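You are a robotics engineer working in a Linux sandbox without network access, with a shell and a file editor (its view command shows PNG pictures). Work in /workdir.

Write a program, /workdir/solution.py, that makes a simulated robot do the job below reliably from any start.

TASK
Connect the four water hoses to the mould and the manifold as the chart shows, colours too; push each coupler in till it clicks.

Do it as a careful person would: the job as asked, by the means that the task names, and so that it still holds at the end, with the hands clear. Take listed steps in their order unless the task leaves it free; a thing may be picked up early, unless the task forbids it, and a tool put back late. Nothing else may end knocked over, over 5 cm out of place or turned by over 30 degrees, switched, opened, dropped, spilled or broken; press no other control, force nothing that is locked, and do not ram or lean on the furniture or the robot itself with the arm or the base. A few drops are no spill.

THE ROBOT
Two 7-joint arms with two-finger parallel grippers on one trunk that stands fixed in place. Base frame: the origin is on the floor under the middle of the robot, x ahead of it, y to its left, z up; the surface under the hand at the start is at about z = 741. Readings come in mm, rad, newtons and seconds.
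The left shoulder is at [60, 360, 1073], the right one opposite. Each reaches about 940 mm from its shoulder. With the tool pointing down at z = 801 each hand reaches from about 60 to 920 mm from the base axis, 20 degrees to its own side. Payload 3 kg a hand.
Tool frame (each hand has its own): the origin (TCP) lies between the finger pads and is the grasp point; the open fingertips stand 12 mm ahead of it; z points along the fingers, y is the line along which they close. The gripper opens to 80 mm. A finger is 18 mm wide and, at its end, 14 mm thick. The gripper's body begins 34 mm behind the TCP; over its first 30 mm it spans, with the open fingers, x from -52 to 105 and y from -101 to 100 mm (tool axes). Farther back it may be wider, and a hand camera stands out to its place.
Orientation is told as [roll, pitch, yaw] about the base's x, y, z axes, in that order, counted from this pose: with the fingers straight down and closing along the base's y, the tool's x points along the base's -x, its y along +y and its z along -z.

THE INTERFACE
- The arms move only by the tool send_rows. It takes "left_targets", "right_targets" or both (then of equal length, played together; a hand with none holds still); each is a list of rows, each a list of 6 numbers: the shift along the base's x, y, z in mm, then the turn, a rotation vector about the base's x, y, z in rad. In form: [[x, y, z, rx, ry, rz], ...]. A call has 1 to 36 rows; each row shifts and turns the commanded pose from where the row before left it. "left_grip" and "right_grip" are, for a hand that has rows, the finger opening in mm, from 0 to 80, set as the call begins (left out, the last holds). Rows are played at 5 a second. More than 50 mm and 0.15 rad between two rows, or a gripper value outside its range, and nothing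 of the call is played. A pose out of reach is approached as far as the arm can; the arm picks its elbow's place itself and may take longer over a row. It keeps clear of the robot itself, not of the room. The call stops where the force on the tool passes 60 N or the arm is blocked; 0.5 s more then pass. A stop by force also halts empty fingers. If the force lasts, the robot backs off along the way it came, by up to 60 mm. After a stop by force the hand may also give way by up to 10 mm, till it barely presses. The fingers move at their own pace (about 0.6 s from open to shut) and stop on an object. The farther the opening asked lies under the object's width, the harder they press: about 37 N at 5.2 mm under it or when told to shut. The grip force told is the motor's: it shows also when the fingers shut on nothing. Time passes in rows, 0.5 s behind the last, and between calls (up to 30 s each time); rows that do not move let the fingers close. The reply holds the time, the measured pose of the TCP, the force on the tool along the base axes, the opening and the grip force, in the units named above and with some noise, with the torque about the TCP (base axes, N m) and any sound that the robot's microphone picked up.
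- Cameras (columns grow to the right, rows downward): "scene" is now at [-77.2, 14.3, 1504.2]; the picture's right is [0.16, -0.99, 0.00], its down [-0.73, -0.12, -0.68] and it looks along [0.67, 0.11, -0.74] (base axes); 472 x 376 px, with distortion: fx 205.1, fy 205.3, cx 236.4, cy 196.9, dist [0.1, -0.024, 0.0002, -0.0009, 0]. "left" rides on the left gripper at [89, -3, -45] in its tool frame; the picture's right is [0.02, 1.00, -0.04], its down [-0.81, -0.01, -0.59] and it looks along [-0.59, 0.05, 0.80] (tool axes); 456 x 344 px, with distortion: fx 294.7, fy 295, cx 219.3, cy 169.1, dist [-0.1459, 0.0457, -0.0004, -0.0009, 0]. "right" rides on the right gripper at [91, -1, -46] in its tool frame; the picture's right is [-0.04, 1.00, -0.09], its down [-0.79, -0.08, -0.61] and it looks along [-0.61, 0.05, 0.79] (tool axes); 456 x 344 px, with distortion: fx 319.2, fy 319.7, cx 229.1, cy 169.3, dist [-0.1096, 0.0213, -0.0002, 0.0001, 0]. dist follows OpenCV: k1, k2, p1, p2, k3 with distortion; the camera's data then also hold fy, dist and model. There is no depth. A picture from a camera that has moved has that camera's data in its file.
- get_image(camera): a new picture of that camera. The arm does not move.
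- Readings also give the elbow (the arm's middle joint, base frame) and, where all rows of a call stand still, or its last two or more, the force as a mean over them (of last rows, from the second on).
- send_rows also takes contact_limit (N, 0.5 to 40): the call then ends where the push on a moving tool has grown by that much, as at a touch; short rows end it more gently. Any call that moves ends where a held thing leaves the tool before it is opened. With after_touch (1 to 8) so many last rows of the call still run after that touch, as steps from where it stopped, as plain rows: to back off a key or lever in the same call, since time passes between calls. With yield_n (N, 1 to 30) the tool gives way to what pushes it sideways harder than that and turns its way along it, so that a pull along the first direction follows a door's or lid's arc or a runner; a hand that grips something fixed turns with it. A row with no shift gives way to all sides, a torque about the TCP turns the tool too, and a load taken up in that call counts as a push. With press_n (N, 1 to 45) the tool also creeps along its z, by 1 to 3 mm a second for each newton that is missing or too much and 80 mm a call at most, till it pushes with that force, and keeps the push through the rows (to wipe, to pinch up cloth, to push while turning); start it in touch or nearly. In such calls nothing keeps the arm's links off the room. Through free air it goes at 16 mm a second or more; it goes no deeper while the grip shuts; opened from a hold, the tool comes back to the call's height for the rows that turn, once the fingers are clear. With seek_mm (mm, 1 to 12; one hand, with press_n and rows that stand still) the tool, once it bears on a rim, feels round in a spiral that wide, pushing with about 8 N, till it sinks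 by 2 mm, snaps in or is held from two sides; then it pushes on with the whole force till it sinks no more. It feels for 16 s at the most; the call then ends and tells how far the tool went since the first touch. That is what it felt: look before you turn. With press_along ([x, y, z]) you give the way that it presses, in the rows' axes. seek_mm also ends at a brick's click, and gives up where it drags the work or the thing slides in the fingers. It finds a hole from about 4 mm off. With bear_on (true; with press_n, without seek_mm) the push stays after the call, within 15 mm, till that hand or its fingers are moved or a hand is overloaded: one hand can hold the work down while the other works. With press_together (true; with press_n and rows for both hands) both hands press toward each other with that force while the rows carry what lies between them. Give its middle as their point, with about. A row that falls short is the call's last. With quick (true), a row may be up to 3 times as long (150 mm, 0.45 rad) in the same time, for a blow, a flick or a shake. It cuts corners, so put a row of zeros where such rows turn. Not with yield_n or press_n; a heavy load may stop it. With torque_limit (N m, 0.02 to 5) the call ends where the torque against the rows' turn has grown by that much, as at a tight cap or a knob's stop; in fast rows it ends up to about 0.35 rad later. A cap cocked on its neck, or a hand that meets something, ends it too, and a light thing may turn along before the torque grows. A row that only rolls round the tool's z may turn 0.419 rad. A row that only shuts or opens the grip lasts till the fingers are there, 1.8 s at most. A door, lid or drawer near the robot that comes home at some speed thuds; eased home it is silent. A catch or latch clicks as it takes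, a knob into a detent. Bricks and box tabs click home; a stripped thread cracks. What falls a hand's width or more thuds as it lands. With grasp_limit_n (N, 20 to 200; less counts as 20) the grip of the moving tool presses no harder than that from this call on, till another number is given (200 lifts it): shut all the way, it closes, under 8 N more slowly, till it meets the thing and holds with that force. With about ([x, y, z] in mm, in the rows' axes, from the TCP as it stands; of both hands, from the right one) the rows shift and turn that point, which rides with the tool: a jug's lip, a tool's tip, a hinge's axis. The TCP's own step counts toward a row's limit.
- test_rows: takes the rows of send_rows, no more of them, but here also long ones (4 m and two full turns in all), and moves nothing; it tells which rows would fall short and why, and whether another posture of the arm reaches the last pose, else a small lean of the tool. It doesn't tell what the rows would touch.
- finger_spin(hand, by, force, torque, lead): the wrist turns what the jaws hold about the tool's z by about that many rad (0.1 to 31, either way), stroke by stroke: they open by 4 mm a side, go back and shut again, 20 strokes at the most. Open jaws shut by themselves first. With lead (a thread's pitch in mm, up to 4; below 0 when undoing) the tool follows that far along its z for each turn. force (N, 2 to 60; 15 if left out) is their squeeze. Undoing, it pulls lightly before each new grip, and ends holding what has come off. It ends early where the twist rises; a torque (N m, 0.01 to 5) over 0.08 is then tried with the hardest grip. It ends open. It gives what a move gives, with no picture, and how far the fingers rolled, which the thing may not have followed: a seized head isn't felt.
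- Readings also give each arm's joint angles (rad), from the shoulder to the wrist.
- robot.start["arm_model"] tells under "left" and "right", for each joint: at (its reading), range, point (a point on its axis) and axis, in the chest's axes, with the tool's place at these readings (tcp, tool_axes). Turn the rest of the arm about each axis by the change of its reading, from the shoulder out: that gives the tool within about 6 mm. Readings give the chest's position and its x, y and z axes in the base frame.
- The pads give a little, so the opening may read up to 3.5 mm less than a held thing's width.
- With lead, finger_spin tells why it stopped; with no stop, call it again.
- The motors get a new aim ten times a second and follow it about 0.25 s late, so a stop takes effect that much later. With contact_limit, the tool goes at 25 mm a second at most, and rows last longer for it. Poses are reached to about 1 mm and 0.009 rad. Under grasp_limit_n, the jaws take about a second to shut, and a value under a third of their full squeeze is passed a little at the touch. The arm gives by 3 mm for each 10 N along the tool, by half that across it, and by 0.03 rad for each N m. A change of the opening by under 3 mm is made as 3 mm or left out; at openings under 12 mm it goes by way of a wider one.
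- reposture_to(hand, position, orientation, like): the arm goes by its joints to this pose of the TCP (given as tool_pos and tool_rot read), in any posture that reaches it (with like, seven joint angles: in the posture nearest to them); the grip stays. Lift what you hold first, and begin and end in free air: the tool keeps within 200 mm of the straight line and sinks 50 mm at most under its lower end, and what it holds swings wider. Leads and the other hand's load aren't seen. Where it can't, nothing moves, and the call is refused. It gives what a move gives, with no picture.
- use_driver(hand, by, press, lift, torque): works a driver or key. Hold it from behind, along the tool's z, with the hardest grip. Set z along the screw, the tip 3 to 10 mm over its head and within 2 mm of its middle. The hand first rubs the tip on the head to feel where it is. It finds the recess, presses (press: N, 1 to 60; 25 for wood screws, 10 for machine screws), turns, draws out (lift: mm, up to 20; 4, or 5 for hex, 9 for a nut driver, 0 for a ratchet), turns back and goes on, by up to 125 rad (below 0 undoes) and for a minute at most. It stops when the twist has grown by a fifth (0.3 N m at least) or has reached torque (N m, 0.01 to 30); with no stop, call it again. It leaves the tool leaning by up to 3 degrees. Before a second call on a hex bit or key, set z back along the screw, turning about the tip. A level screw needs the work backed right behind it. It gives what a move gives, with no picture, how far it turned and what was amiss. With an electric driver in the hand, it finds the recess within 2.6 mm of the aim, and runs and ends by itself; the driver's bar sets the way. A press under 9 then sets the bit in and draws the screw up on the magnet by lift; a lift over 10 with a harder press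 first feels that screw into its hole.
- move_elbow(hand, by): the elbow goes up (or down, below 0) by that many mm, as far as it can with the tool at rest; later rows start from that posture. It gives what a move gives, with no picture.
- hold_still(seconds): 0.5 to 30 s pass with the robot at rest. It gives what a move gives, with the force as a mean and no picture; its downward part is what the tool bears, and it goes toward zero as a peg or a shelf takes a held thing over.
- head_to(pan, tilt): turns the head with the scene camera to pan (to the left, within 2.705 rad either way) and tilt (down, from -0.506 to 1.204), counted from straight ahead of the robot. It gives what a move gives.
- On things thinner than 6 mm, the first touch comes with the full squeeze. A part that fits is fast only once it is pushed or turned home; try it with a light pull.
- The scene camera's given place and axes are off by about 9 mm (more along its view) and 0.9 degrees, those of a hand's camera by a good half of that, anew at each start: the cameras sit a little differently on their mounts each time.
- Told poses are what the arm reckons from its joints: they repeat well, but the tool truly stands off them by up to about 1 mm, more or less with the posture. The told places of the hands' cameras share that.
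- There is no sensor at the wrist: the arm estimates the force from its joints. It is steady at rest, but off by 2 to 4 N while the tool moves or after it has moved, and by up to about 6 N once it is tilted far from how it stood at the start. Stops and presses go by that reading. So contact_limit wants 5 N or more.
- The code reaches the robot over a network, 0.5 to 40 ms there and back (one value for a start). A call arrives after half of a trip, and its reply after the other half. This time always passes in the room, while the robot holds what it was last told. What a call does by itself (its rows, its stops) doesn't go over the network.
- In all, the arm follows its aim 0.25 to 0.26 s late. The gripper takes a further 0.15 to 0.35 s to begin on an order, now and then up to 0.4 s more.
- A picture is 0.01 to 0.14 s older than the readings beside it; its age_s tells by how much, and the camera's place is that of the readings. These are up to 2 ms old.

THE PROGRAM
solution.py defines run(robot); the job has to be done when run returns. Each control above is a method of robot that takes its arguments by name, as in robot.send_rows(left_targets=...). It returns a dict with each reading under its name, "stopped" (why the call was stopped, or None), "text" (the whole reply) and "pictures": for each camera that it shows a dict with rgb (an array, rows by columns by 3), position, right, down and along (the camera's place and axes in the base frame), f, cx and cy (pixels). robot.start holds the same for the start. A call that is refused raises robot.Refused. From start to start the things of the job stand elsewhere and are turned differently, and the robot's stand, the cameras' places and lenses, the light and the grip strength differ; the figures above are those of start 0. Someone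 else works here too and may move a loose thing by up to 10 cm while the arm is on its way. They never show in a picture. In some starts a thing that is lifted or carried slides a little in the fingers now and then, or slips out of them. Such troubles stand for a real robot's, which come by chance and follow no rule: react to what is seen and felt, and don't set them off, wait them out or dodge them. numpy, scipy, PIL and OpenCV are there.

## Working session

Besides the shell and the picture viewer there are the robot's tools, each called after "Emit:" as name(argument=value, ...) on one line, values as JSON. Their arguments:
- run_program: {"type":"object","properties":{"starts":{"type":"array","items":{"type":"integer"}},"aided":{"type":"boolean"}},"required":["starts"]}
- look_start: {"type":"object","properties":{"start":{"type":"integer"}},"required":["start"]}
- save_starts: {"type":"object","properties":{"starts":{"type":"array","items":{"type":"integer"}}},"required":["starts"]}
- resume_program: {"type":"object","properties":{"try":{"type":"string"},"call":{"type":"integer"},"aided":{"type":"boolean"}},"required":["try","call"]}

Start 0 reads:
clock: 0.0
left_tool_pos: [529.6, 293.6, 1068.3]
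left_tool_rot: [0.0, 0.0, 0.0]
left_force: [0.0, 0.0, 0.0]
left_wrist_torque: [0.0, 0.0, 0.0]
left_width: 80.0
left_grasp_force: 0.1
left_joint angles: [0.037, -0.215, 0.098, 2.318, 0.024, 1.038, 0.12]
left_elbow: [72.0, 351.0, 1399.0]
right_tool_pos: [632.1, -206.0, 1130.6]
right_tool_rot: [0.0, 0.0, 0.0]
right_force: [0.0, 0.0, 0.0]
right_wrist_torque: [0.0, 0.0, 0.0]
right_width: 80.0
right_grasp_force: 0.1
right_joint angles: [0.183, 0.101, 0.082, 1.787, -0.009, 1.253, 0.269]
right_elbow: [171.1, -333.1, 1379.0]
chest position: [0.2, -0.0, 1073.0]
chest axes: [[1.0, -0.0002, 0.0], [0.0002, 1.0, 0.0], [0.0, 0.0, 1.0]]
head pan, tilt: [0.162, 0.827]
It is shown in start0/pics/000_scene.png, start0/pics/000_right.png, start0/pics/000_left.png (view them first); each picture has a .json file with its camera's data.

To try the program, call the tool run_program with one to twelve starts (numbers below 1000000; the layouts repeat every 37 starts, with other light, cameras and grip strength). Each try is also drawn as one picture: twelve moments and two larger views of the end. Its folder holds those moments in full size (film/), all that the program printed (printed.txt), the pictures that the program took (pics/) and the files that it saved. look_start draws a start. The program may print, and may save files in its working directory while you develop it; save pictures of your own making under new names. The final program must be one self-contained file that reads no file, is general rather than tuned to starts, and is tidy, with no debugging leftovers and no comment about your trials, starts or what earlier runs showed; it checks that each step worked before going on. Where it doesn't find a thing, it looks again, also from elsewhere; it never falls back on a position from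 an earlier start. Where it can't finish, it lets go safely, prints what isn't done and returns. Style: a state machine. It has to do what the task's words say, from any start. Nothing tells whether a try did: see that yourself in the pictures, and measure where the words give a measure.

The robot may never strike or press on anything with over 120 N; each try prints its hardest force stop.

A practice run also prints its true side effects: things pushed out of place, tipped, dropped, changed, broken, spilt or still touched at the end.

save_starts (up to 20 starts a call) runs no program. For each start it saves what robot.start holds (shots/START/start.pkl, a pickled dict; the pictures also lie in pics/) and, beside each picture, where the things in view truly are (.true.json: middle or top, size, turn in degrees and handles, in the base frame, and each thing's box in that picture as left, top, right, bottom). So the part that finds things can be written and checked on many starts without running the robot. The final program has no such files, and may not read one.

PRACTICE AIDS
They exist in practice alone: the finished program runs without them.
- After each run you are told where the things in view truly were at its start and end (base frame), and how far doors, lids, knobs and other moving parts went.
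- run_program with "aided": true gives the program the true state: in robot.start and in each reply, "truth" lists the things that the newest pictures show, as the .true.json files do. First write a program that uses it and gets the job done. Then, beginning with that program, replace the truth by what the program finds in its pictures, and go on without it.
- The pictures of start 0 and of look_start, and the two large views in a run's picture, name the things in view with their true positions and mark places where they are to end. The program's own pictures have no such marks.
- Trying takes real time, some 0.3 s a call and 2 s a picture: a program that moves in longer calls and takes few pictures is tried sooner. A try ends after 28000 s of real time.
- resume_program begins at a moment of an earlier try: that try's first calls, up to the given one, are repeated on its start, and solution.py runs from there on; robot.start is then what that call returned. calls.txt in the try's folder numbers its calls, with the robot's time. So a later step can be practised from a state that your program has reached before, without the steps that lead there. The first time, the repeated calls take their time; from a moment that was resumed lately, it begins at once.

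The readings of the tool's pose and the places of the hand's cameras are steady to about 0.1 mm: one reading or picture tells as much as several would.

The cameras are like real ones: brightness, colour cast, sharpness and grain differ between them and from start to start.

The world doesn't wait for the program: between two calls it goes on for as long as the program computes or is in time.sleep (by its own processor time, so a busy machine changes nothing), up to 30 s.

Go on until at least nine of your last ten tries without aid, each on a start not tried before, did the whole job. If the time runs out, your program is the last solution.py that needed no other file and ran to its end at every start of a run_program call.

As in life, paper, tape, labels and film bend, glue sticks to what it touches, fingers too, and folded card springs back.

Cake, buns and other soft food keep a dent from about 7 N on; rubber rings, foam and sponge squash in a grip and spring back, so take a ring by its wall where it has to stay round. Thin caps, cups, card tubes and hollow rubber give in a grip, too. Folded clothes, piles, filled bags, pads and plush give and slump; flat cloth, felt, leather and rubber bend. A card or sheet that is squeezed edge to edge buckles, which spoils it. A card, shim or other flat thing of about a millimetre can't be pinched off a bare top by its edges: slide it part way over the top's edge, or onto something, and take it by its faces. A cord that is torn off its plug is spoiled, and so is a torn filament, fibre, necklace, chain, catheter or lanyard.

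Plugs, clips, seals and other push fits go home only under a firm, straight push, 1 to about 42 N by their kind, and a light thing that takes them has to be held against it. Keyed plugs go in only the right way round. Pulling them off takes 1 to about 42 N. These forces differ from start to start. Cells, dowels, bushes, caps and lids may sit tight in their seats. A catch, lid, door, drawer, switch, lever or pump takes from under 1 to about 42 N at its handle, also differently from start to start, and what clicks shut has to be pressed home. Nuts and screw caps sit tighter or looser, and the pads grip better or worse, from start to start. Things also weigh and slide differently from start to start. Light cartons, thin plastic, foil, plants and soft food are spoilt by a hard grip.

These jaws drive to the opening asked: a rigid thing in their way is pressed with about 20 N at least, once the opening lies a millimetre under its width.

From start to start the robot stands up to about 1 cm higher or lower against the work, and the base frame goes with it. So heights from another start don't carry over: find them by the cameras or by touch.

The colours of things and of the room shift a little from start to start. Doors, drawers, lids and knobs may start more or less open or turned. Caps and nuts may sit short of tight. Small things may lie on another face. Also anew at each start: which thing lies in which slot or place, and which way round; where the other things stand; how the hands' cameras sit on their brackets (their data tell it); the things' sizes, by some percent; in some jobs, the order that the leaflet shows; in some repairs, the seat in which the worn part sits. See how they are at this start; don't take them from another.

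```bash
cd /workdir; ls -laR . | head -50; cat start0/pics/*.json; nproc; python3 -c "import cv2, scipy, numpy; print(cv2.__version__, scipy.__version__, numpy.__version__)"; pip list 2>/dev/null
```

```text
.:
total 16
drwxr-xr-x  4 agent agent 4096 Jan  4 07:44 .
drwxr-xr-x 22 root  root  4096 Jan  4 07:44 ..
drwxr-xr-x  2 agent agent 4096 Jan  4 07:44 pics
drwxr-xr-x  3 agent agent 4096 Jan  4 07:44 start0

./pics:
total 8
drwxr-xr-x 2 agent agent 4096 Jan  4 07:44 .
drwxr-xr-x 4 agent agent 4096 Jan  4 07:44 ..

./start0:
total 12
drwxr-xr-x 3 agent agent 4096 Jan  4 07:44 .
drwxr-xr-x 4 agent agent 4096 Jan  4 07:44 ..
drwxr-xr-x 2 agent agent 4096 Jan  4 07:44 pics

./start0/pics:
total 716
drwxr-xr-x 2 agent agent   4096 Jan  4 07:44 .
drwxr-xr-x 3 agent agent   4096 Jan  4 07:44 ..
-rw-r--r-- 1 agent agent    274 Jan  1  1970 000_left.json
-rw-r--r-- 1 agent agent 234583 Jan  1  1970 000_left.png
-rw-r--r-- 1 agent agent    276 Jan  1  1970 000_right.json
-rw-r--r-- 1 agent agent 185287 Jan  1  1970 000_right.png
-rw-r--r-- 1 agent agent    269 Jan  1  1970 000_scene.json
-rw-r--r-- 1 agent agent 284693 Jan  1  1970 000_scene.png
{"position": [440.7, 290.9, 1112.6], "right": [-0.019, 0.999, 0.0415], "down": [0.8052, -0.0093, 0.5929], "along": [0.5927, 0.0447, -0.8042], "f": 294.7, "cx": 219.3, "cy": 169.1, "fy": 295.0, "dist": [-0.1459, 0.0457, -0.0004, -0.0009, 0], "model": "radial", "age_s": 0.02}{"position": [540.5, -207.3, 1176.4], "right": [0.0364, 0.9956, 0.0867], "down": [0.7892, -0.0818, 0.6087], "along": [0.6131, 0.0463, -0.7887], "f": 319.2, "cx": 229.1, "cy": 169.3, "fy": 319.7, "dist": [-0.1096, 0.0213, -0.0002, 0.0001, 0], "model": "radial", "age_s": 0.019}{"position": [-77.2, 14.3, 1504.2], "right": [0.1616, -0.9869, 0.0], "down": [-0.7267, -0.119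, -0.6766], "along": [0.6677, 0.1093, -0.7364], "f": 205.1, "cx": 236.4, "cy": 196.9, "fy": 205.3, "dist": [0.1, -0.024, 0.0002, -0.0009, 0], "model": "radial", "age_s": 0.026}2
4.12.0 1.16.1 2.3.5
```

View /workdir/start0/pics/000_scene.png

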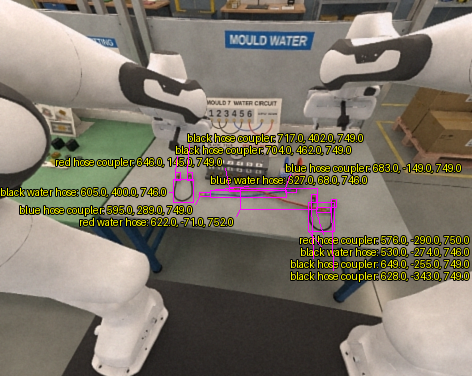

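View /workdir/start0/pics/000_right.png

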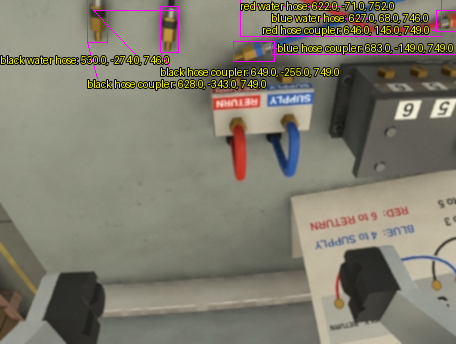

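View /workdir/start0/pics/000_left.png

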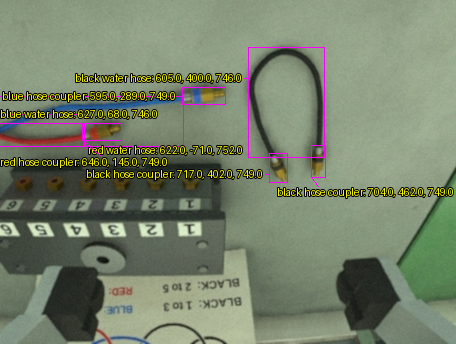

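Emit:
save_starts(starts=[0,1,2,3,4,5,6,7,8,9,10,11])

```text
shots/0: start.pkl, pics/000_scene.true.json, pics/000_right.true.json, pics/000_left.true.json
shots/1: start.pkl, pics/000_scene.true.json, pics/000_right.true.json, pics/000_left.true.json
shots/2: start.pkl, pics/000_scene.true.json, pics/000_right.true.json, pics/000_left.true.json
shots/3: start.pkl, pics/000_scene.true.json, pics/000_right.true.json, pics/000_left.true.json
shots/4: start.pkl, pics/000_scene.true.json, pics/000_right.true.json, pics/000_left.true.json
shots/5: start.pkl, pics/000_scene.true.json, pics/000_right.true.json, pics/000_left.true.json
shots/6: start.pkl, pics/000_scene.true.json, pics/000_right.true.json, pics/000_left.true.json
shots/7: start.pkl, pics/000_scene.true.json, pics/000_right.true.json, pics/000_left.true.json
shots/8: start.pkl, pics/000_scene.true.json, pics/000_right.true.json, pics/000_left.true.json
shots/9: start.pkl, pics/000_scene.true.json, pics/000_right.true.json, pics/000_left.true.json
shots/10: start.pkl, pics/000_scene.true.json, pics/000_right.true.json, pics/000_left.true.json
shots/11: start.pkl, pics/000_scene.true.json, pics/000_right.true.json, pics/000_left.true.json
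```

```bash
cd /workdir; ls -R shots/0; cat shots/0/pics/000_scene.true.json; echo; cat shots/0/pics/000_left.true.json; python3 -c "
import pickle
d=pickle.load(open('shots/0/start.pkl','rb'))
for k,v in d.items():
    if k=='pictures':
        for c,p in v.items(): print(c,{a:(b if a!='rgb' else b.shape) for a,b in p.items()})
    else: print(k,':',v)
"
```

```text
shots/0:
pics
start.pkl

shots/0/pics:
000_left.json
000_left.png
000_left.true.json
000_right.json
000_right.png
000_right.true.json
000_scene.json
000_scene.png
000_scene.true.json
{"time_s": 0.0, "things": [{"name": "blue water hose", "centre": [627.0, 68.0, 746.0], "corners": [[675.0, -120.0, 749.0], [675.0, -120.0, 749.0], [599.0, 260.0, 749.0], [599.0, 260.0, 749.0]], "top_z": 749.0, "box": [210, 190, 286, 197]}, {"name": "blue hose coupler", "centre": [595.0, 289.0, 749.0], "size": [20.0, 17.0, 51.0], "yaw": 7.0, "tilt": 90, "foot_top_z": [741.0, 758.0], "box": [199, 192, 210, 196]}, {"name": "blue hose coupler", "centre": [683.0, -149.0, 749.0], "size": [20.0, 17.0, 51.0], "yaw": -164.0, "tilt": 90, "foot_top_z": [741.0, 758.0], "box": [285, 188, 296, 192]}, {"name": "red water hose", "centre": [622.0, -71.0, 752.0], "corners": [[577.0, -260.0, 753.0], [653.0, 117.0, 749.0], [653.0, 117.0, 749.0], [577.0, -260.0, 753.0]], "top_z": 754.0, "box": [240, 188, 317, 209]}, {"name": "red hose coupler", "centre": [646.0, 145.0, 749.0], "size": [20.0, 17.0, 51.0], "yaw": 13.0, "tilt": 90, "foot_top_z": [741.0, 758.0], "box": [229, 187, 240, 191]}, {"name": "red hose coupler", "centre": [576.0, -290.0, 750.0], "size": [20.0, 17.0, 51.0], "yaw": 176.0, "tilt": 85, "foot_top_z": [739.0, 761.0], "box": [316, 207, 330, 212]}, {"name": "black water hose", "centre": [605.0, 400.0, 746.0], "corners": [[564.0, 355.0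, 745.0], [690.0, 388.0, 749.0], [675.0, 458.0, 749.0], [545.0, 411.0, 745.0]], "top_z": 749.0, "box": [173, 179, 193, 202]}, {"name": "black hose coupler", "centre": [704.0, 462.0, 749.0], "size": [20.0, 17.0, 51.0], "yaw": -82.0, "tilt": 90, "foot_top_z": [741.0, 758.0], "box": [175, 172, 180, 180]}, {"name": "black hose coupler", "centre": [717.0, 402.0, 749.0], "size": [20.0, 17.0, 51.0], "yaw": -62.0, "tilt": 90, "foot_top_z": [741.0, 758.0], "box": [187, 172, 192, 180]}, {"name": "black water hose", "centre": [530.0, -274.0, 746.0], "corners": [[599.0, -336.0, 749.0], [620.0, -248.0, 749.0], [482.0, -235.0, 745.0], [474.0, -294.0, 745.0]], "top_z": 749.0, "box": [308, 202, 334, 231]}, {"name": "black hose coupler", "centre": [649.0, -255.0, 749.0], "size": [20.0, 17.0, 51.0], "yaw": -103.0, "tilt": 90, "foot_top_z": [741.0, 758.0], "box": [311, 194, 316, 202]}, {"name": "black hose coupler", "centre": [628.0, -343.0, 749.0], "size": [20.0, 17.0, 51.0], "yaw": -103.0, "tilt": 90, "foot_top_z": [741.0, 758.0], "box": [331, 199, 336, 207]}]}
{"time_s": 0.0, "things": [{"name": "blue water hose", "centre": [627.0, 68.0, 746.0], "corners": [[675.0, -120.0, 749.0], [675.0, -120.0, 749.0], [599.0, 260.0, 749.0], [599.0, 260.0, 749.0]], "top_z": 749.0, "box": [-27, 96, 183, 146]}, {"name": "blue hose coupler", "centre": [595.0, 289.0, 749.0], "size": [20.0, 17.0, 51.0], "yaw": 7.0, "tilt": 90, "foot_top_z": [741.0, 758.0], "box": [182, 87, 225, 104]}, {"name": "blue hose coupler", "centre": [683.0, -149.0, 749.0], "size": [20.0, 17.0, 51.0], "yaw": -164.0, "tilt": 90, "foot_top_z": [741.0, 758.0]}, {"name": "red water hose", "centre": [622.0, -71.0, 752.0], "corners": [[577.0, -260.0, 753.0], [653.0, 117.0, 749.0], [653.0, 117.0, 749.0], [577.0, -260.0, 753.0]], "top_z": 754.0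, "box": [-27, 123, 84, 146]}, {"name": "red hose coupler", "centre": [646.0, 145.0, 749.0], "size": [20.0, 17.0, 51.0], "yaw": 13.0, "tilt": 90, "foot_top_z": [741.0, 758.0], "box": [82, 123, 121, 140]}, {"name": "red hose coupler", "centre": [576.0, -290.0, 750.0], "size": [20.0, 17.0, 51.0], "yaw": 176.0, "tilt": 85, "foot_top_z": [739.0, 761.0]}, {"name": "black water hose", "centre": [605.0, 400.0, 746.0], "corners": [[564.0, 355.0, 745.0], [690.0, 388.0, 749.0], [675.0, 458.0, 749.0], [545.0, 411.0, 745.0]], "top_z": 749.0, "box": [248, 47, 324, 157]}, {"name": "black hose coupler", "centre": [704.0, 462.0, 749.0], "size": [20.0, 17.0, 51.0], "yaw": -82.0, "tilt": 90, "foot_top_z": [741.0, 758.0], "box": [311, 145, 325, 177]}, {"name": "black hose coupler", "centre": [717.0, 402.0, 749.0], "size": [20.0, 17.0, 51.0], "yaw": -62.0, "tilt": 90, "foot_top_z": [741.0, 758.0], "box": [269, 153, 287, 182]}, {"name": "black water hose", "centre": [530.0, -274.0, 746.0], "corners": [[599.0, -336.0, 749.0], [620.0, -248.0, 749.0], [482.0, -235.0, 745.0], [474.0, -294.0, 745.0]], "top_z": 749.0}, {"name": "black hose coupler", "centre": [649.0, -255.0, 749.0], "size": [20.0, 17.0, 51.0], "yaw": -103.0, "tilt": 90, "foot_top_z": [741.0, 758.0]}, {"name": "black hose coupler", "centre": [628.0, -343.0, 749.0], "size": [20.0, 17.0, 51.0], "yaw": -103.0, "tilt": 90, "foot_top_z": [741.0, 758.0]}]}stopped : None
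text : clock: 0.0
left_tool_pos: [529.6, 293.6, 1068.3]
left_tool_rot: [0.0, 0.0, 0.0]
left_force: [0.0, 0.0, 0.0]
left_wrist_torque: [0.0, 0.0, 0.0]
left_width: 80.0
left_grasp_force: 0.1
left_joint angles: [0.037, -0.215, 0.098, 2.318, 0.024, 1.038, 0.12]
left_elbow: [72.0, 351.0, 1399.0]
right_tool_pos: [632.1, -206.0, 1130.6]
right_tool_rot: [0.0, 0.0, 0.0]
right_force: [0.0, 0.0, 0.0]
right_wrist_torque: [0.0, 0.0, 0.0]
right_width: 80.0
right_grasp_force: 0.1
right_joint angles: [0.183, 0.101, 0.082, 1.787, -0.009, 1.253, 0.269]
right_elbow: [171.1, -333.1, 1379.0]
chest position: [0.2, -0.0, 1073.0]
chest axes: [[1.0, -0.0002, 0.0], [0.0002, 1.0, 0.0], [0.0, 0.0, 1.0]]
head pan, tilt: [0.162, 0.827]
clock : 0.0
left_tool_pos : [529.6, 293.6, 1068.3]
left_tool_rot : [0.0, 0.0, 0.0]
left_force : [0.0, 0.0, 0.0]
left_wrist_torque : [0.0, 0.0, 0.0]
left_width : 80.0
left_grasp_force : 0.1
left_joint angles : [0.037, -0.215, 0.098, 2.318, 0.024, 1.038, 0.12]
left_elbow : [72.0, 351.0, 1399.0]
right_tool_pos : [632.1, -206.0, 1130.6]
right_tool_rot : [0.0, 0.0, 0.0]
right_force : [0.0, 0.0, 0.0]
right_wrist_torque : [0.0, 0.0, 0.0]
right_width : 80.0
right_grasp_force : 0.1
right_joint angles : [0.183, 0.101, 0.082, 1.787, -0.009, 1.253, 0.269]
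right_elbow : [171.1, -333.1, 1379.0]
chest position : [0.2, -0.0, 1073.0]
chest axes : [[1.0, -0.0002, 0.0], [0.0002, 1.0, 0.0], [0.0, 0.0, 1.0]]
head pan, tilt : [0.162, 0.827]
scene {'position': array([ -77.2,   14.3, 1504.2]), 'right': array([ 0.1616, -0.9869,  0.    ]), 'down': array([-0.7267, -0.119 , -0.6766]), 'along': array([ 0.6677,  0.1093, -0.7364]), 'f': 205.1, 'cx': 236.4, 'cy': 196.9, 'fy': 205.3, 'dist': array([ 0.1   , -0.024 ,  0.0002, -0.0009,  0.    ]), 'model': 'radial', 'age_s': 0.026, 'rgb': (376, 472, 3)}
right {'position': array([ 540.5, -207.3, 1176.4]), 'right': array([0.0364, 0.9956, 0.0867]), 'down': array([ 0.7892, -0.0818,  0.6087]), 'along': array([ 0.6131,  0.0463, -0.7887]), 'f': 319.2, 'cx': 229.1, 'cy': 169.3, 'fy': 319.7, 'dist': array([-1.096e-01,  2.130e-02, -2.000e-04,  1.000e-04,  0.000e+00]), 'model': 'radial', 'age_s': 0.019, 'rgb': (344, 456, 3)}
left {'position': array([ 440.7,  290.9, 1112.6]), 'right': array([-0.019 ,  0.999 ,  0.0415]), 'down': array([ 0.8052, -0.0093,  0.5929]), 'along': array([ 0.5927,  0.0447, -0.8042]), 'f': 294.7, 'cx': 219.3, 'cy': 169.1, 'fy': 295.0, 'dist': array([-0.1459,  0.0457, -0.0004, -0.0009,  0.    ]), 'model': 'radial', 'age_s': 0.02, 'rgb': (344, 456, 3)}
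arm_model : {'left': {'at': [0.03718, -0.21537, 0.09844, 2.31815, 0.02461, 1.03777, 0.12113], 'range': [[-2.86234, 2.86234], [-1.72788, 1.72788], [-2.86234, 2.86234], [0.10472, 3.03687], [-2.86234, 2.86234], [-0.57596, 3.12414], [-3.64774, 2.07694]], 'point': [[60.0, 360.0, 0.0], [60.0, 360.0, 0.0], [-7.5, 362.5, 308.7], [72.4, 351.4, 326.2], [442.1, 304.4, 202.2], [442.1, 304.4, 202.2], [529.4, 293.8, 95.2]], 'axis': [[0.0, 0.0, -1.0], [0.0372, 0.9993, 0.0], [0.2135, -0.008, -0.9769], [0.133, 0.9909, 0.021], [-0.855, 0.104, 0.5081], [0.1207, 0.9927, -0.0002], [-0.0001, 0.0002, 1.0]], 'slides': [False, False, False, False, False, False, False], 'tcp': [529.4, 293.8, -4.8], 'tool_axes': [[-1.0, -0.0001, -0.0001], [-0.0001, 1.0, -0.0002], [0.0001, -0.0002, -1.0]]}, 'right': {'at': [0.18413, 0.10123, 0.08255, 1.78774, -0.0089, 1.25297, 0.2693], 'range': [[-2.86234, 2.86234], [-1.72788, 1.72788], [-2.86234, 2.86234], [0.10472, 3.03687], [-2.86234, 2.86234], [-0.57596, 3.12414], [-3.64774, 2.07694]], 'point': [[60.0, -360.0, 0.0], [60.0, -360.0, 0.0], [91.4, -354.2, 314.4], [170.6, -332.5, 306.1], [547.3, -229.4, 264.5], [547.3, -229.4, 264.5], [632.1, -206.0, 157.5]], 'axis': [[0.0, 0.0, 1.0], [-0.183, 0.9831, 0.0], [0.0993, 0.0185, 0.9949], [-0.2631, 0.9647, 0.0083], [0.9158, 0.2525, -0.3125], [-0.2658, 0.964, 0.0], [0.0, 0.0, -1.0]], 'slides': [False, False, False, False, False, False, False], 'tcp': [632.1, -206.0, 57.5], 'tool_axes': [[-1.0, 0.0003, 0.0], [0.0003, 1.0, 0.0], [0.0, 0.0, -1.0]]}}
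```

```bash
cd /workdir; mkdir -p v; cat > mont.py <<'E'
import pickle,sys,cv2,numpy as np
def up(a,s): return cv2.resize(a,None,fx=s,fy=s,interpolation=cv2.INTER_CUBIC)
ims=[]
for s in range(12):
    d=pickle.load(open(f'shots/{s}/start.pkl','rb'))
    a=d['pictures']['scene']['rgb']
    print(s,a.shape,d['pictures']['left']['rgb'].shape,d['pictures']['scene']['f'],d['pictures']['left']['f'],d['pictures']['right']['f'],d['head pan, tilt'],d['left_tool_pos'],d['right_tool_pos'])
    ims.append(cv2.resize(a,(472,376)))
m=np.vstack([np.hstack(ims[i*4:i*4+4]) for i in range(3)])
cv2.imwrite('v/m.png',m[...,::-1])
d=pickle.load(open(f'shots/0/start.pkl','rb'))
cv2.imwrite('v/s0.png',up(d['pictures']['scene']['rgb'][60:280,120:400],5)[...,::-1])
E
python3 mont.py
```

```text
0 (376, 472, 3) (344, 456, 3) 205.1 294.7 319.2 [0.162, 0.827] [529.6, 293.6, 1068.3] [632.1, -206.0, 1130.6]
1 (376, 472, 3) (344, 456, 3) 234.2 288.4 329.3 [-0.058, 0.834] [598.6, 255.2, 1048.6] [620.1, -247.2, 1073.7]
2 (376, 472, 3) (344, 456, 3) 226.8 305.0 304.4 [0.052, 0.956] [594.3, 350.0, 1099.5] [552.8, -204.3, 1140.0]
3 (376, 472, 3) (344, 456, 3) 190.0 318.8 295.6 [-0.073, 0.845] [644.0, 146.4, 1115.4] [489.0, -373.7, 1125.3]
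4 (376, 472, 3) (344, 456, 3) 236.7 334.8 325.1 [0.098, 0.86] [484.0, 293.4, 1059.0] [482.5, -48.8, 1042.7]
5 (376, 472, 3) (344, 456, 3) 229.6 316.4 330.1 [0.016, 0.897] [613.2, 284.6, 1140.7] [605.1, -166.5, 1072.7]
6 (376, 472, 3) (344, 456, 3) 206.0 301.8 351.9 [-0.072, 0.866] [581.0, 303.0, 1084.1] [478.8, -241.8, 1125.2]
7 (376, 472, 3) (344, 456, 3) 201.0 345.6 284.2 [0.063, 0.764] [574.3, 325.9, 1121.5] [629.2, -212.7, 1100.9]
8 (376, 472, 3) (344, 456, 3) 211.9 316.2 340.0 [0.014, 0.799] [578.9, 329.0, 1112.4] [537.2, -232.5, 1058.4]
9 (376, 472, 3) (344, 456, 3) 215.2 294.7 332.5 [-0.049, 0.733] [544.2, 185.2, 1133.7] [551.4, -303.4, 1136.9]
10 (376, 472, 3) (344, 456, 3) 177.1 311.8 347.4 [-0.003, 0.789] [510.0, 145.0, 1139.4] [603.5, -247.4, 1141.4]
11 (376, 472, 3) (344, 456, 3) 235.8 335.0 300.4 [-0.087, 0.803] [602.3, 112.0, 1119.1] [583.9, -351.7, 1054.1]
```

View /workdir/v/m.png

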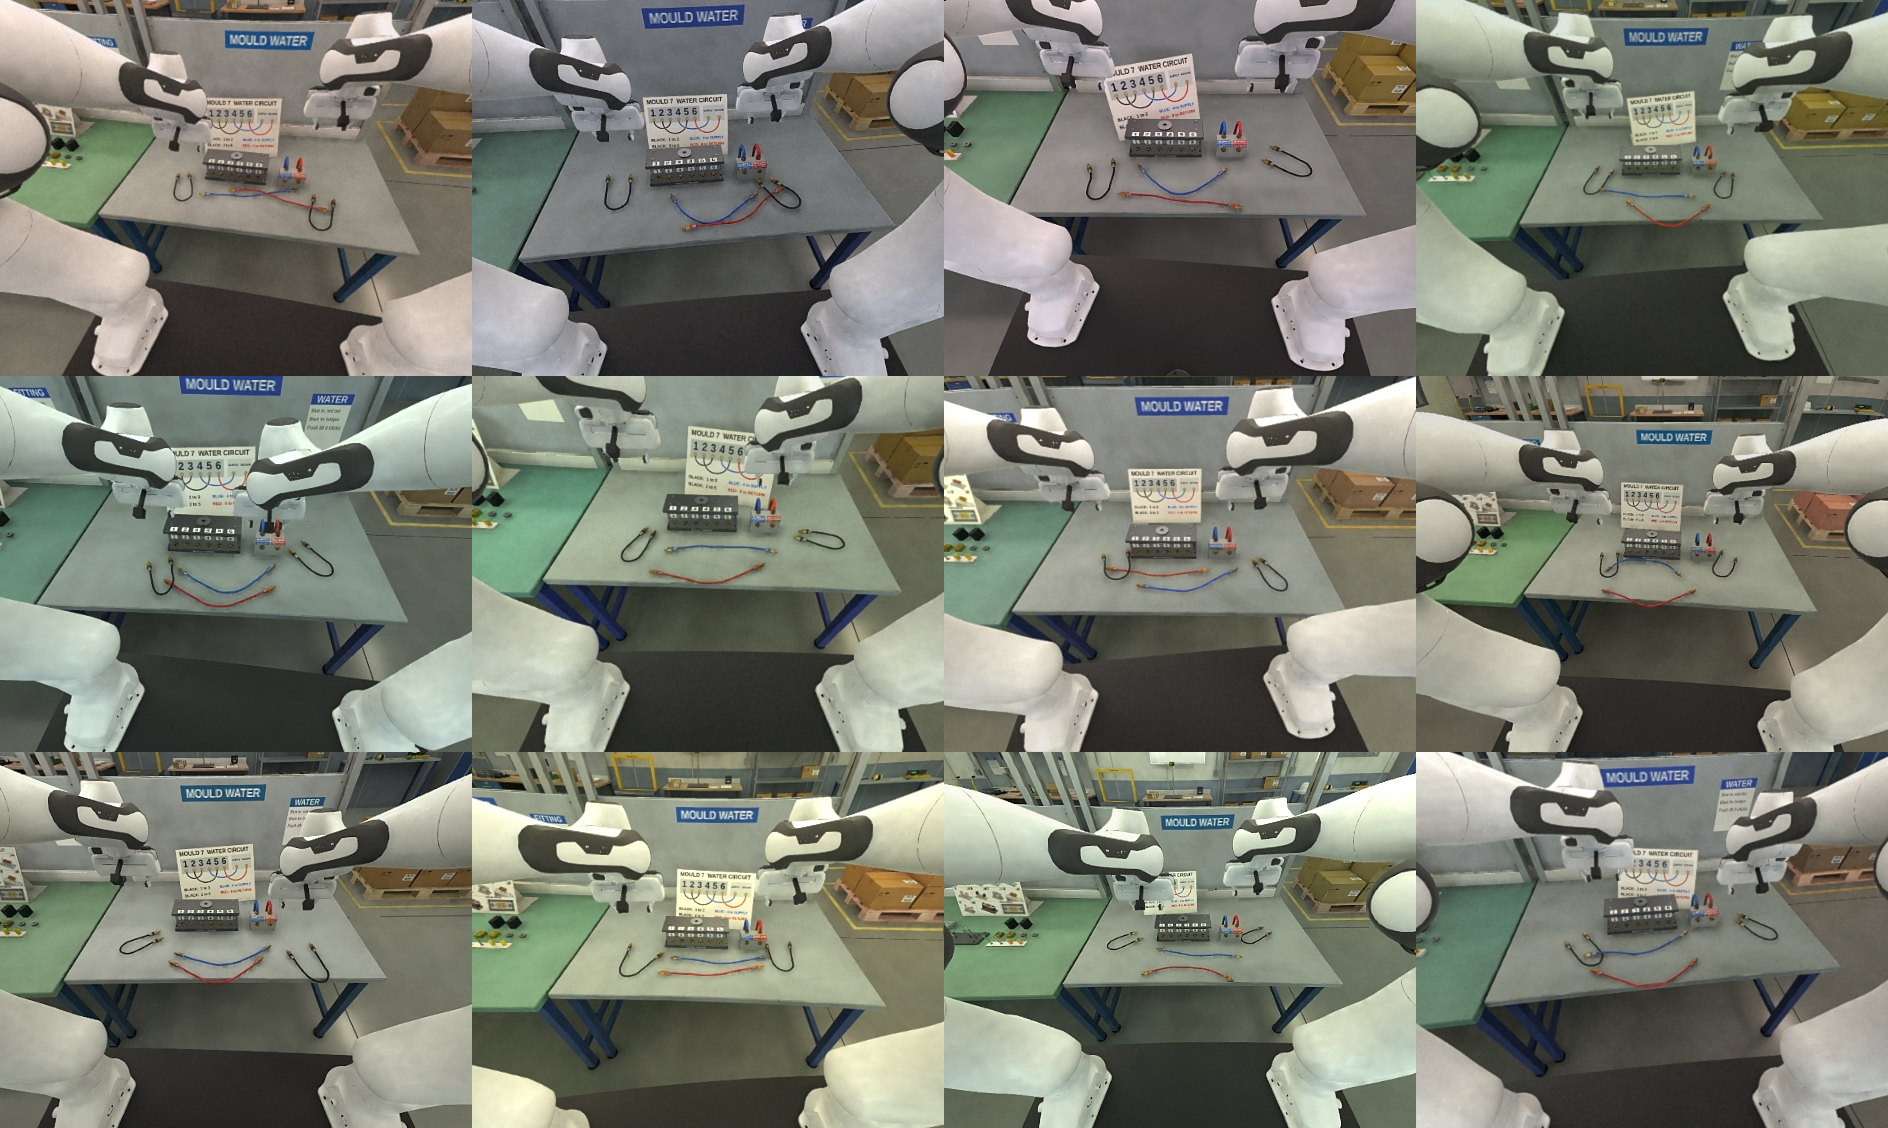

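View /workdir/v/s0.png

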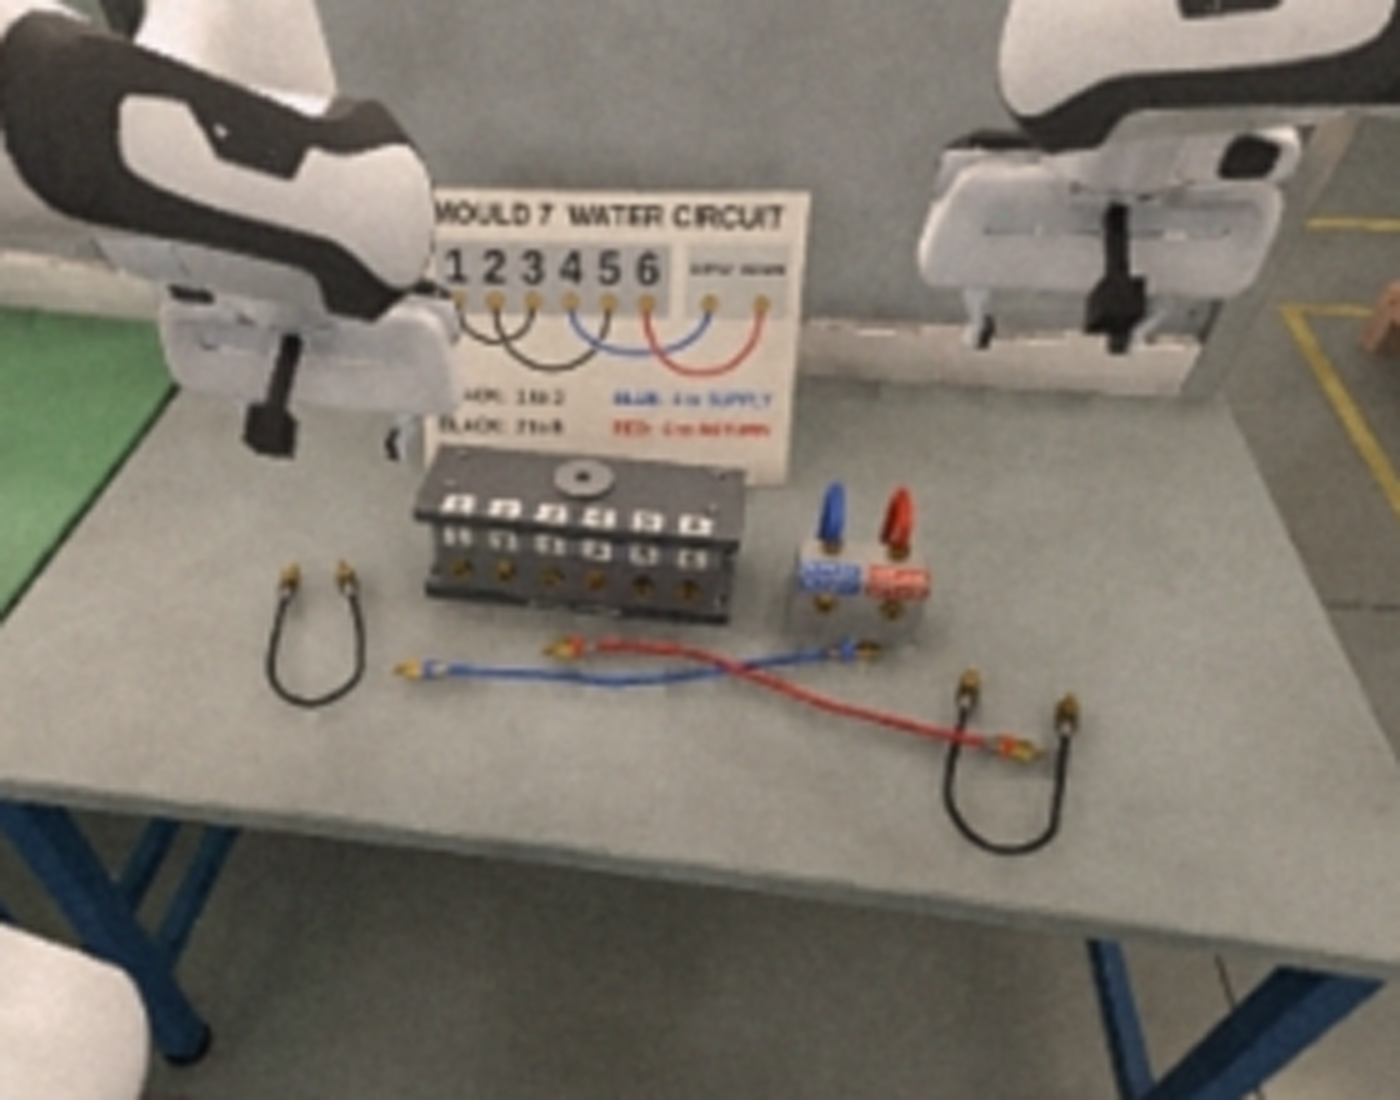

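Emit:
save_starts(starts=[12,13,14,15,16,17,18,19,20,21,22,23,37,38,74,111])

```text
shots/12: start.pkl, pics/000_scene.true.json, pics/000_right.true.json, pics/000_left.true.json
shots/13: start.pkl, pics/000_scene.true.json, pics/000_right.true.json, pics/000_left.true.json
shots/14: start.pkl, pics/000_scene.true.json, pics/000_right.true.json, pics/000_left.true.json
shots/15: start.pkl, pics/000_scene.true.json, pics/000_right.true.json, pics/000_left.true.json
shots/16: start.pkl, pics/000_scene.true.json, pics/000_right.true.json, pics/000_left.true.json
shots/17: start.pkl, pics/000_scene.true.json, pics/000_right.true.json, pics/000_left.true.json
shots/18: start.pkl, pics/000_scene.true.json, pics/000_right.true.json, pics/000_left.true.json
shots/19: start.pkl, pics/000_scene.true.json, pics/000_right.true.json, pics/000_left.true.json
shots/20: start.pkl, pics/000_scene.true.json, pics/000_right.true.json, pics/000_left.true.json
shots/21: start.pkl, pics/000_scene.true.json, pics/000_right.true.json, pics/000_left.true.json
shots/22: start.pkl, pics/000_scene.true.json, pics/000_right.true.json, pics/000_left.true.json
shots/23: start.pkl, pics/000_scene.true.json, pics/000_right.true.json, pics/000_left.true.json
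shots/37: start.pkl, pics/000_scene.true.json, pics/000_right.true.json, pics/000_left.true.json
shots/38: start.pkl, pics/000_scene.true.json, pics/000_right.true.json, pics/000_left.true.json
shots/74: start.pkl, pics/000_scene.true.json, pics/000_right.true.json, pics/000_left.true.json
shots/111: start.pkl, pics/000_scene.true.json, pics/000_right.true.json, pics/000_left.true.json
```

```bash
cd /workdir; cat > mont.py <<'E'
import pickle,sys,cv2,numpy as np
def up(a,s): return cv2.resize(a,None,fx=s,fy=s,interpolation=cv2.INTER_CUBIC)
ims=[]
for s in range(6):
    d=pickle.load(open(f'shots/{s}/start.pkl','rb'))
    for c in ('left','right'):
        ims.append(d['pictures'][c]['rgb'][::-1,::-1])
m=np.vstack([np.hstack(ims[i*4:i*4+4]) for i in range(3)])
cv2.imwrite('v/m.png',m[...,::-1])
E
python3 mont.py; python3 - <<'E'
import json,glob
names=set()
for f in glob.glob('/workdir/shots/*/pics/*.true.json'):
    for t in json.load(open(f))['things']: names.add(t['name']); 
print(names)
E
```

```text
{'blue water hose', 'blue hose coupler', 'black water hose', 'black hose coupler', 'red water hose', 'water chart', 'red hose coupler'}
```

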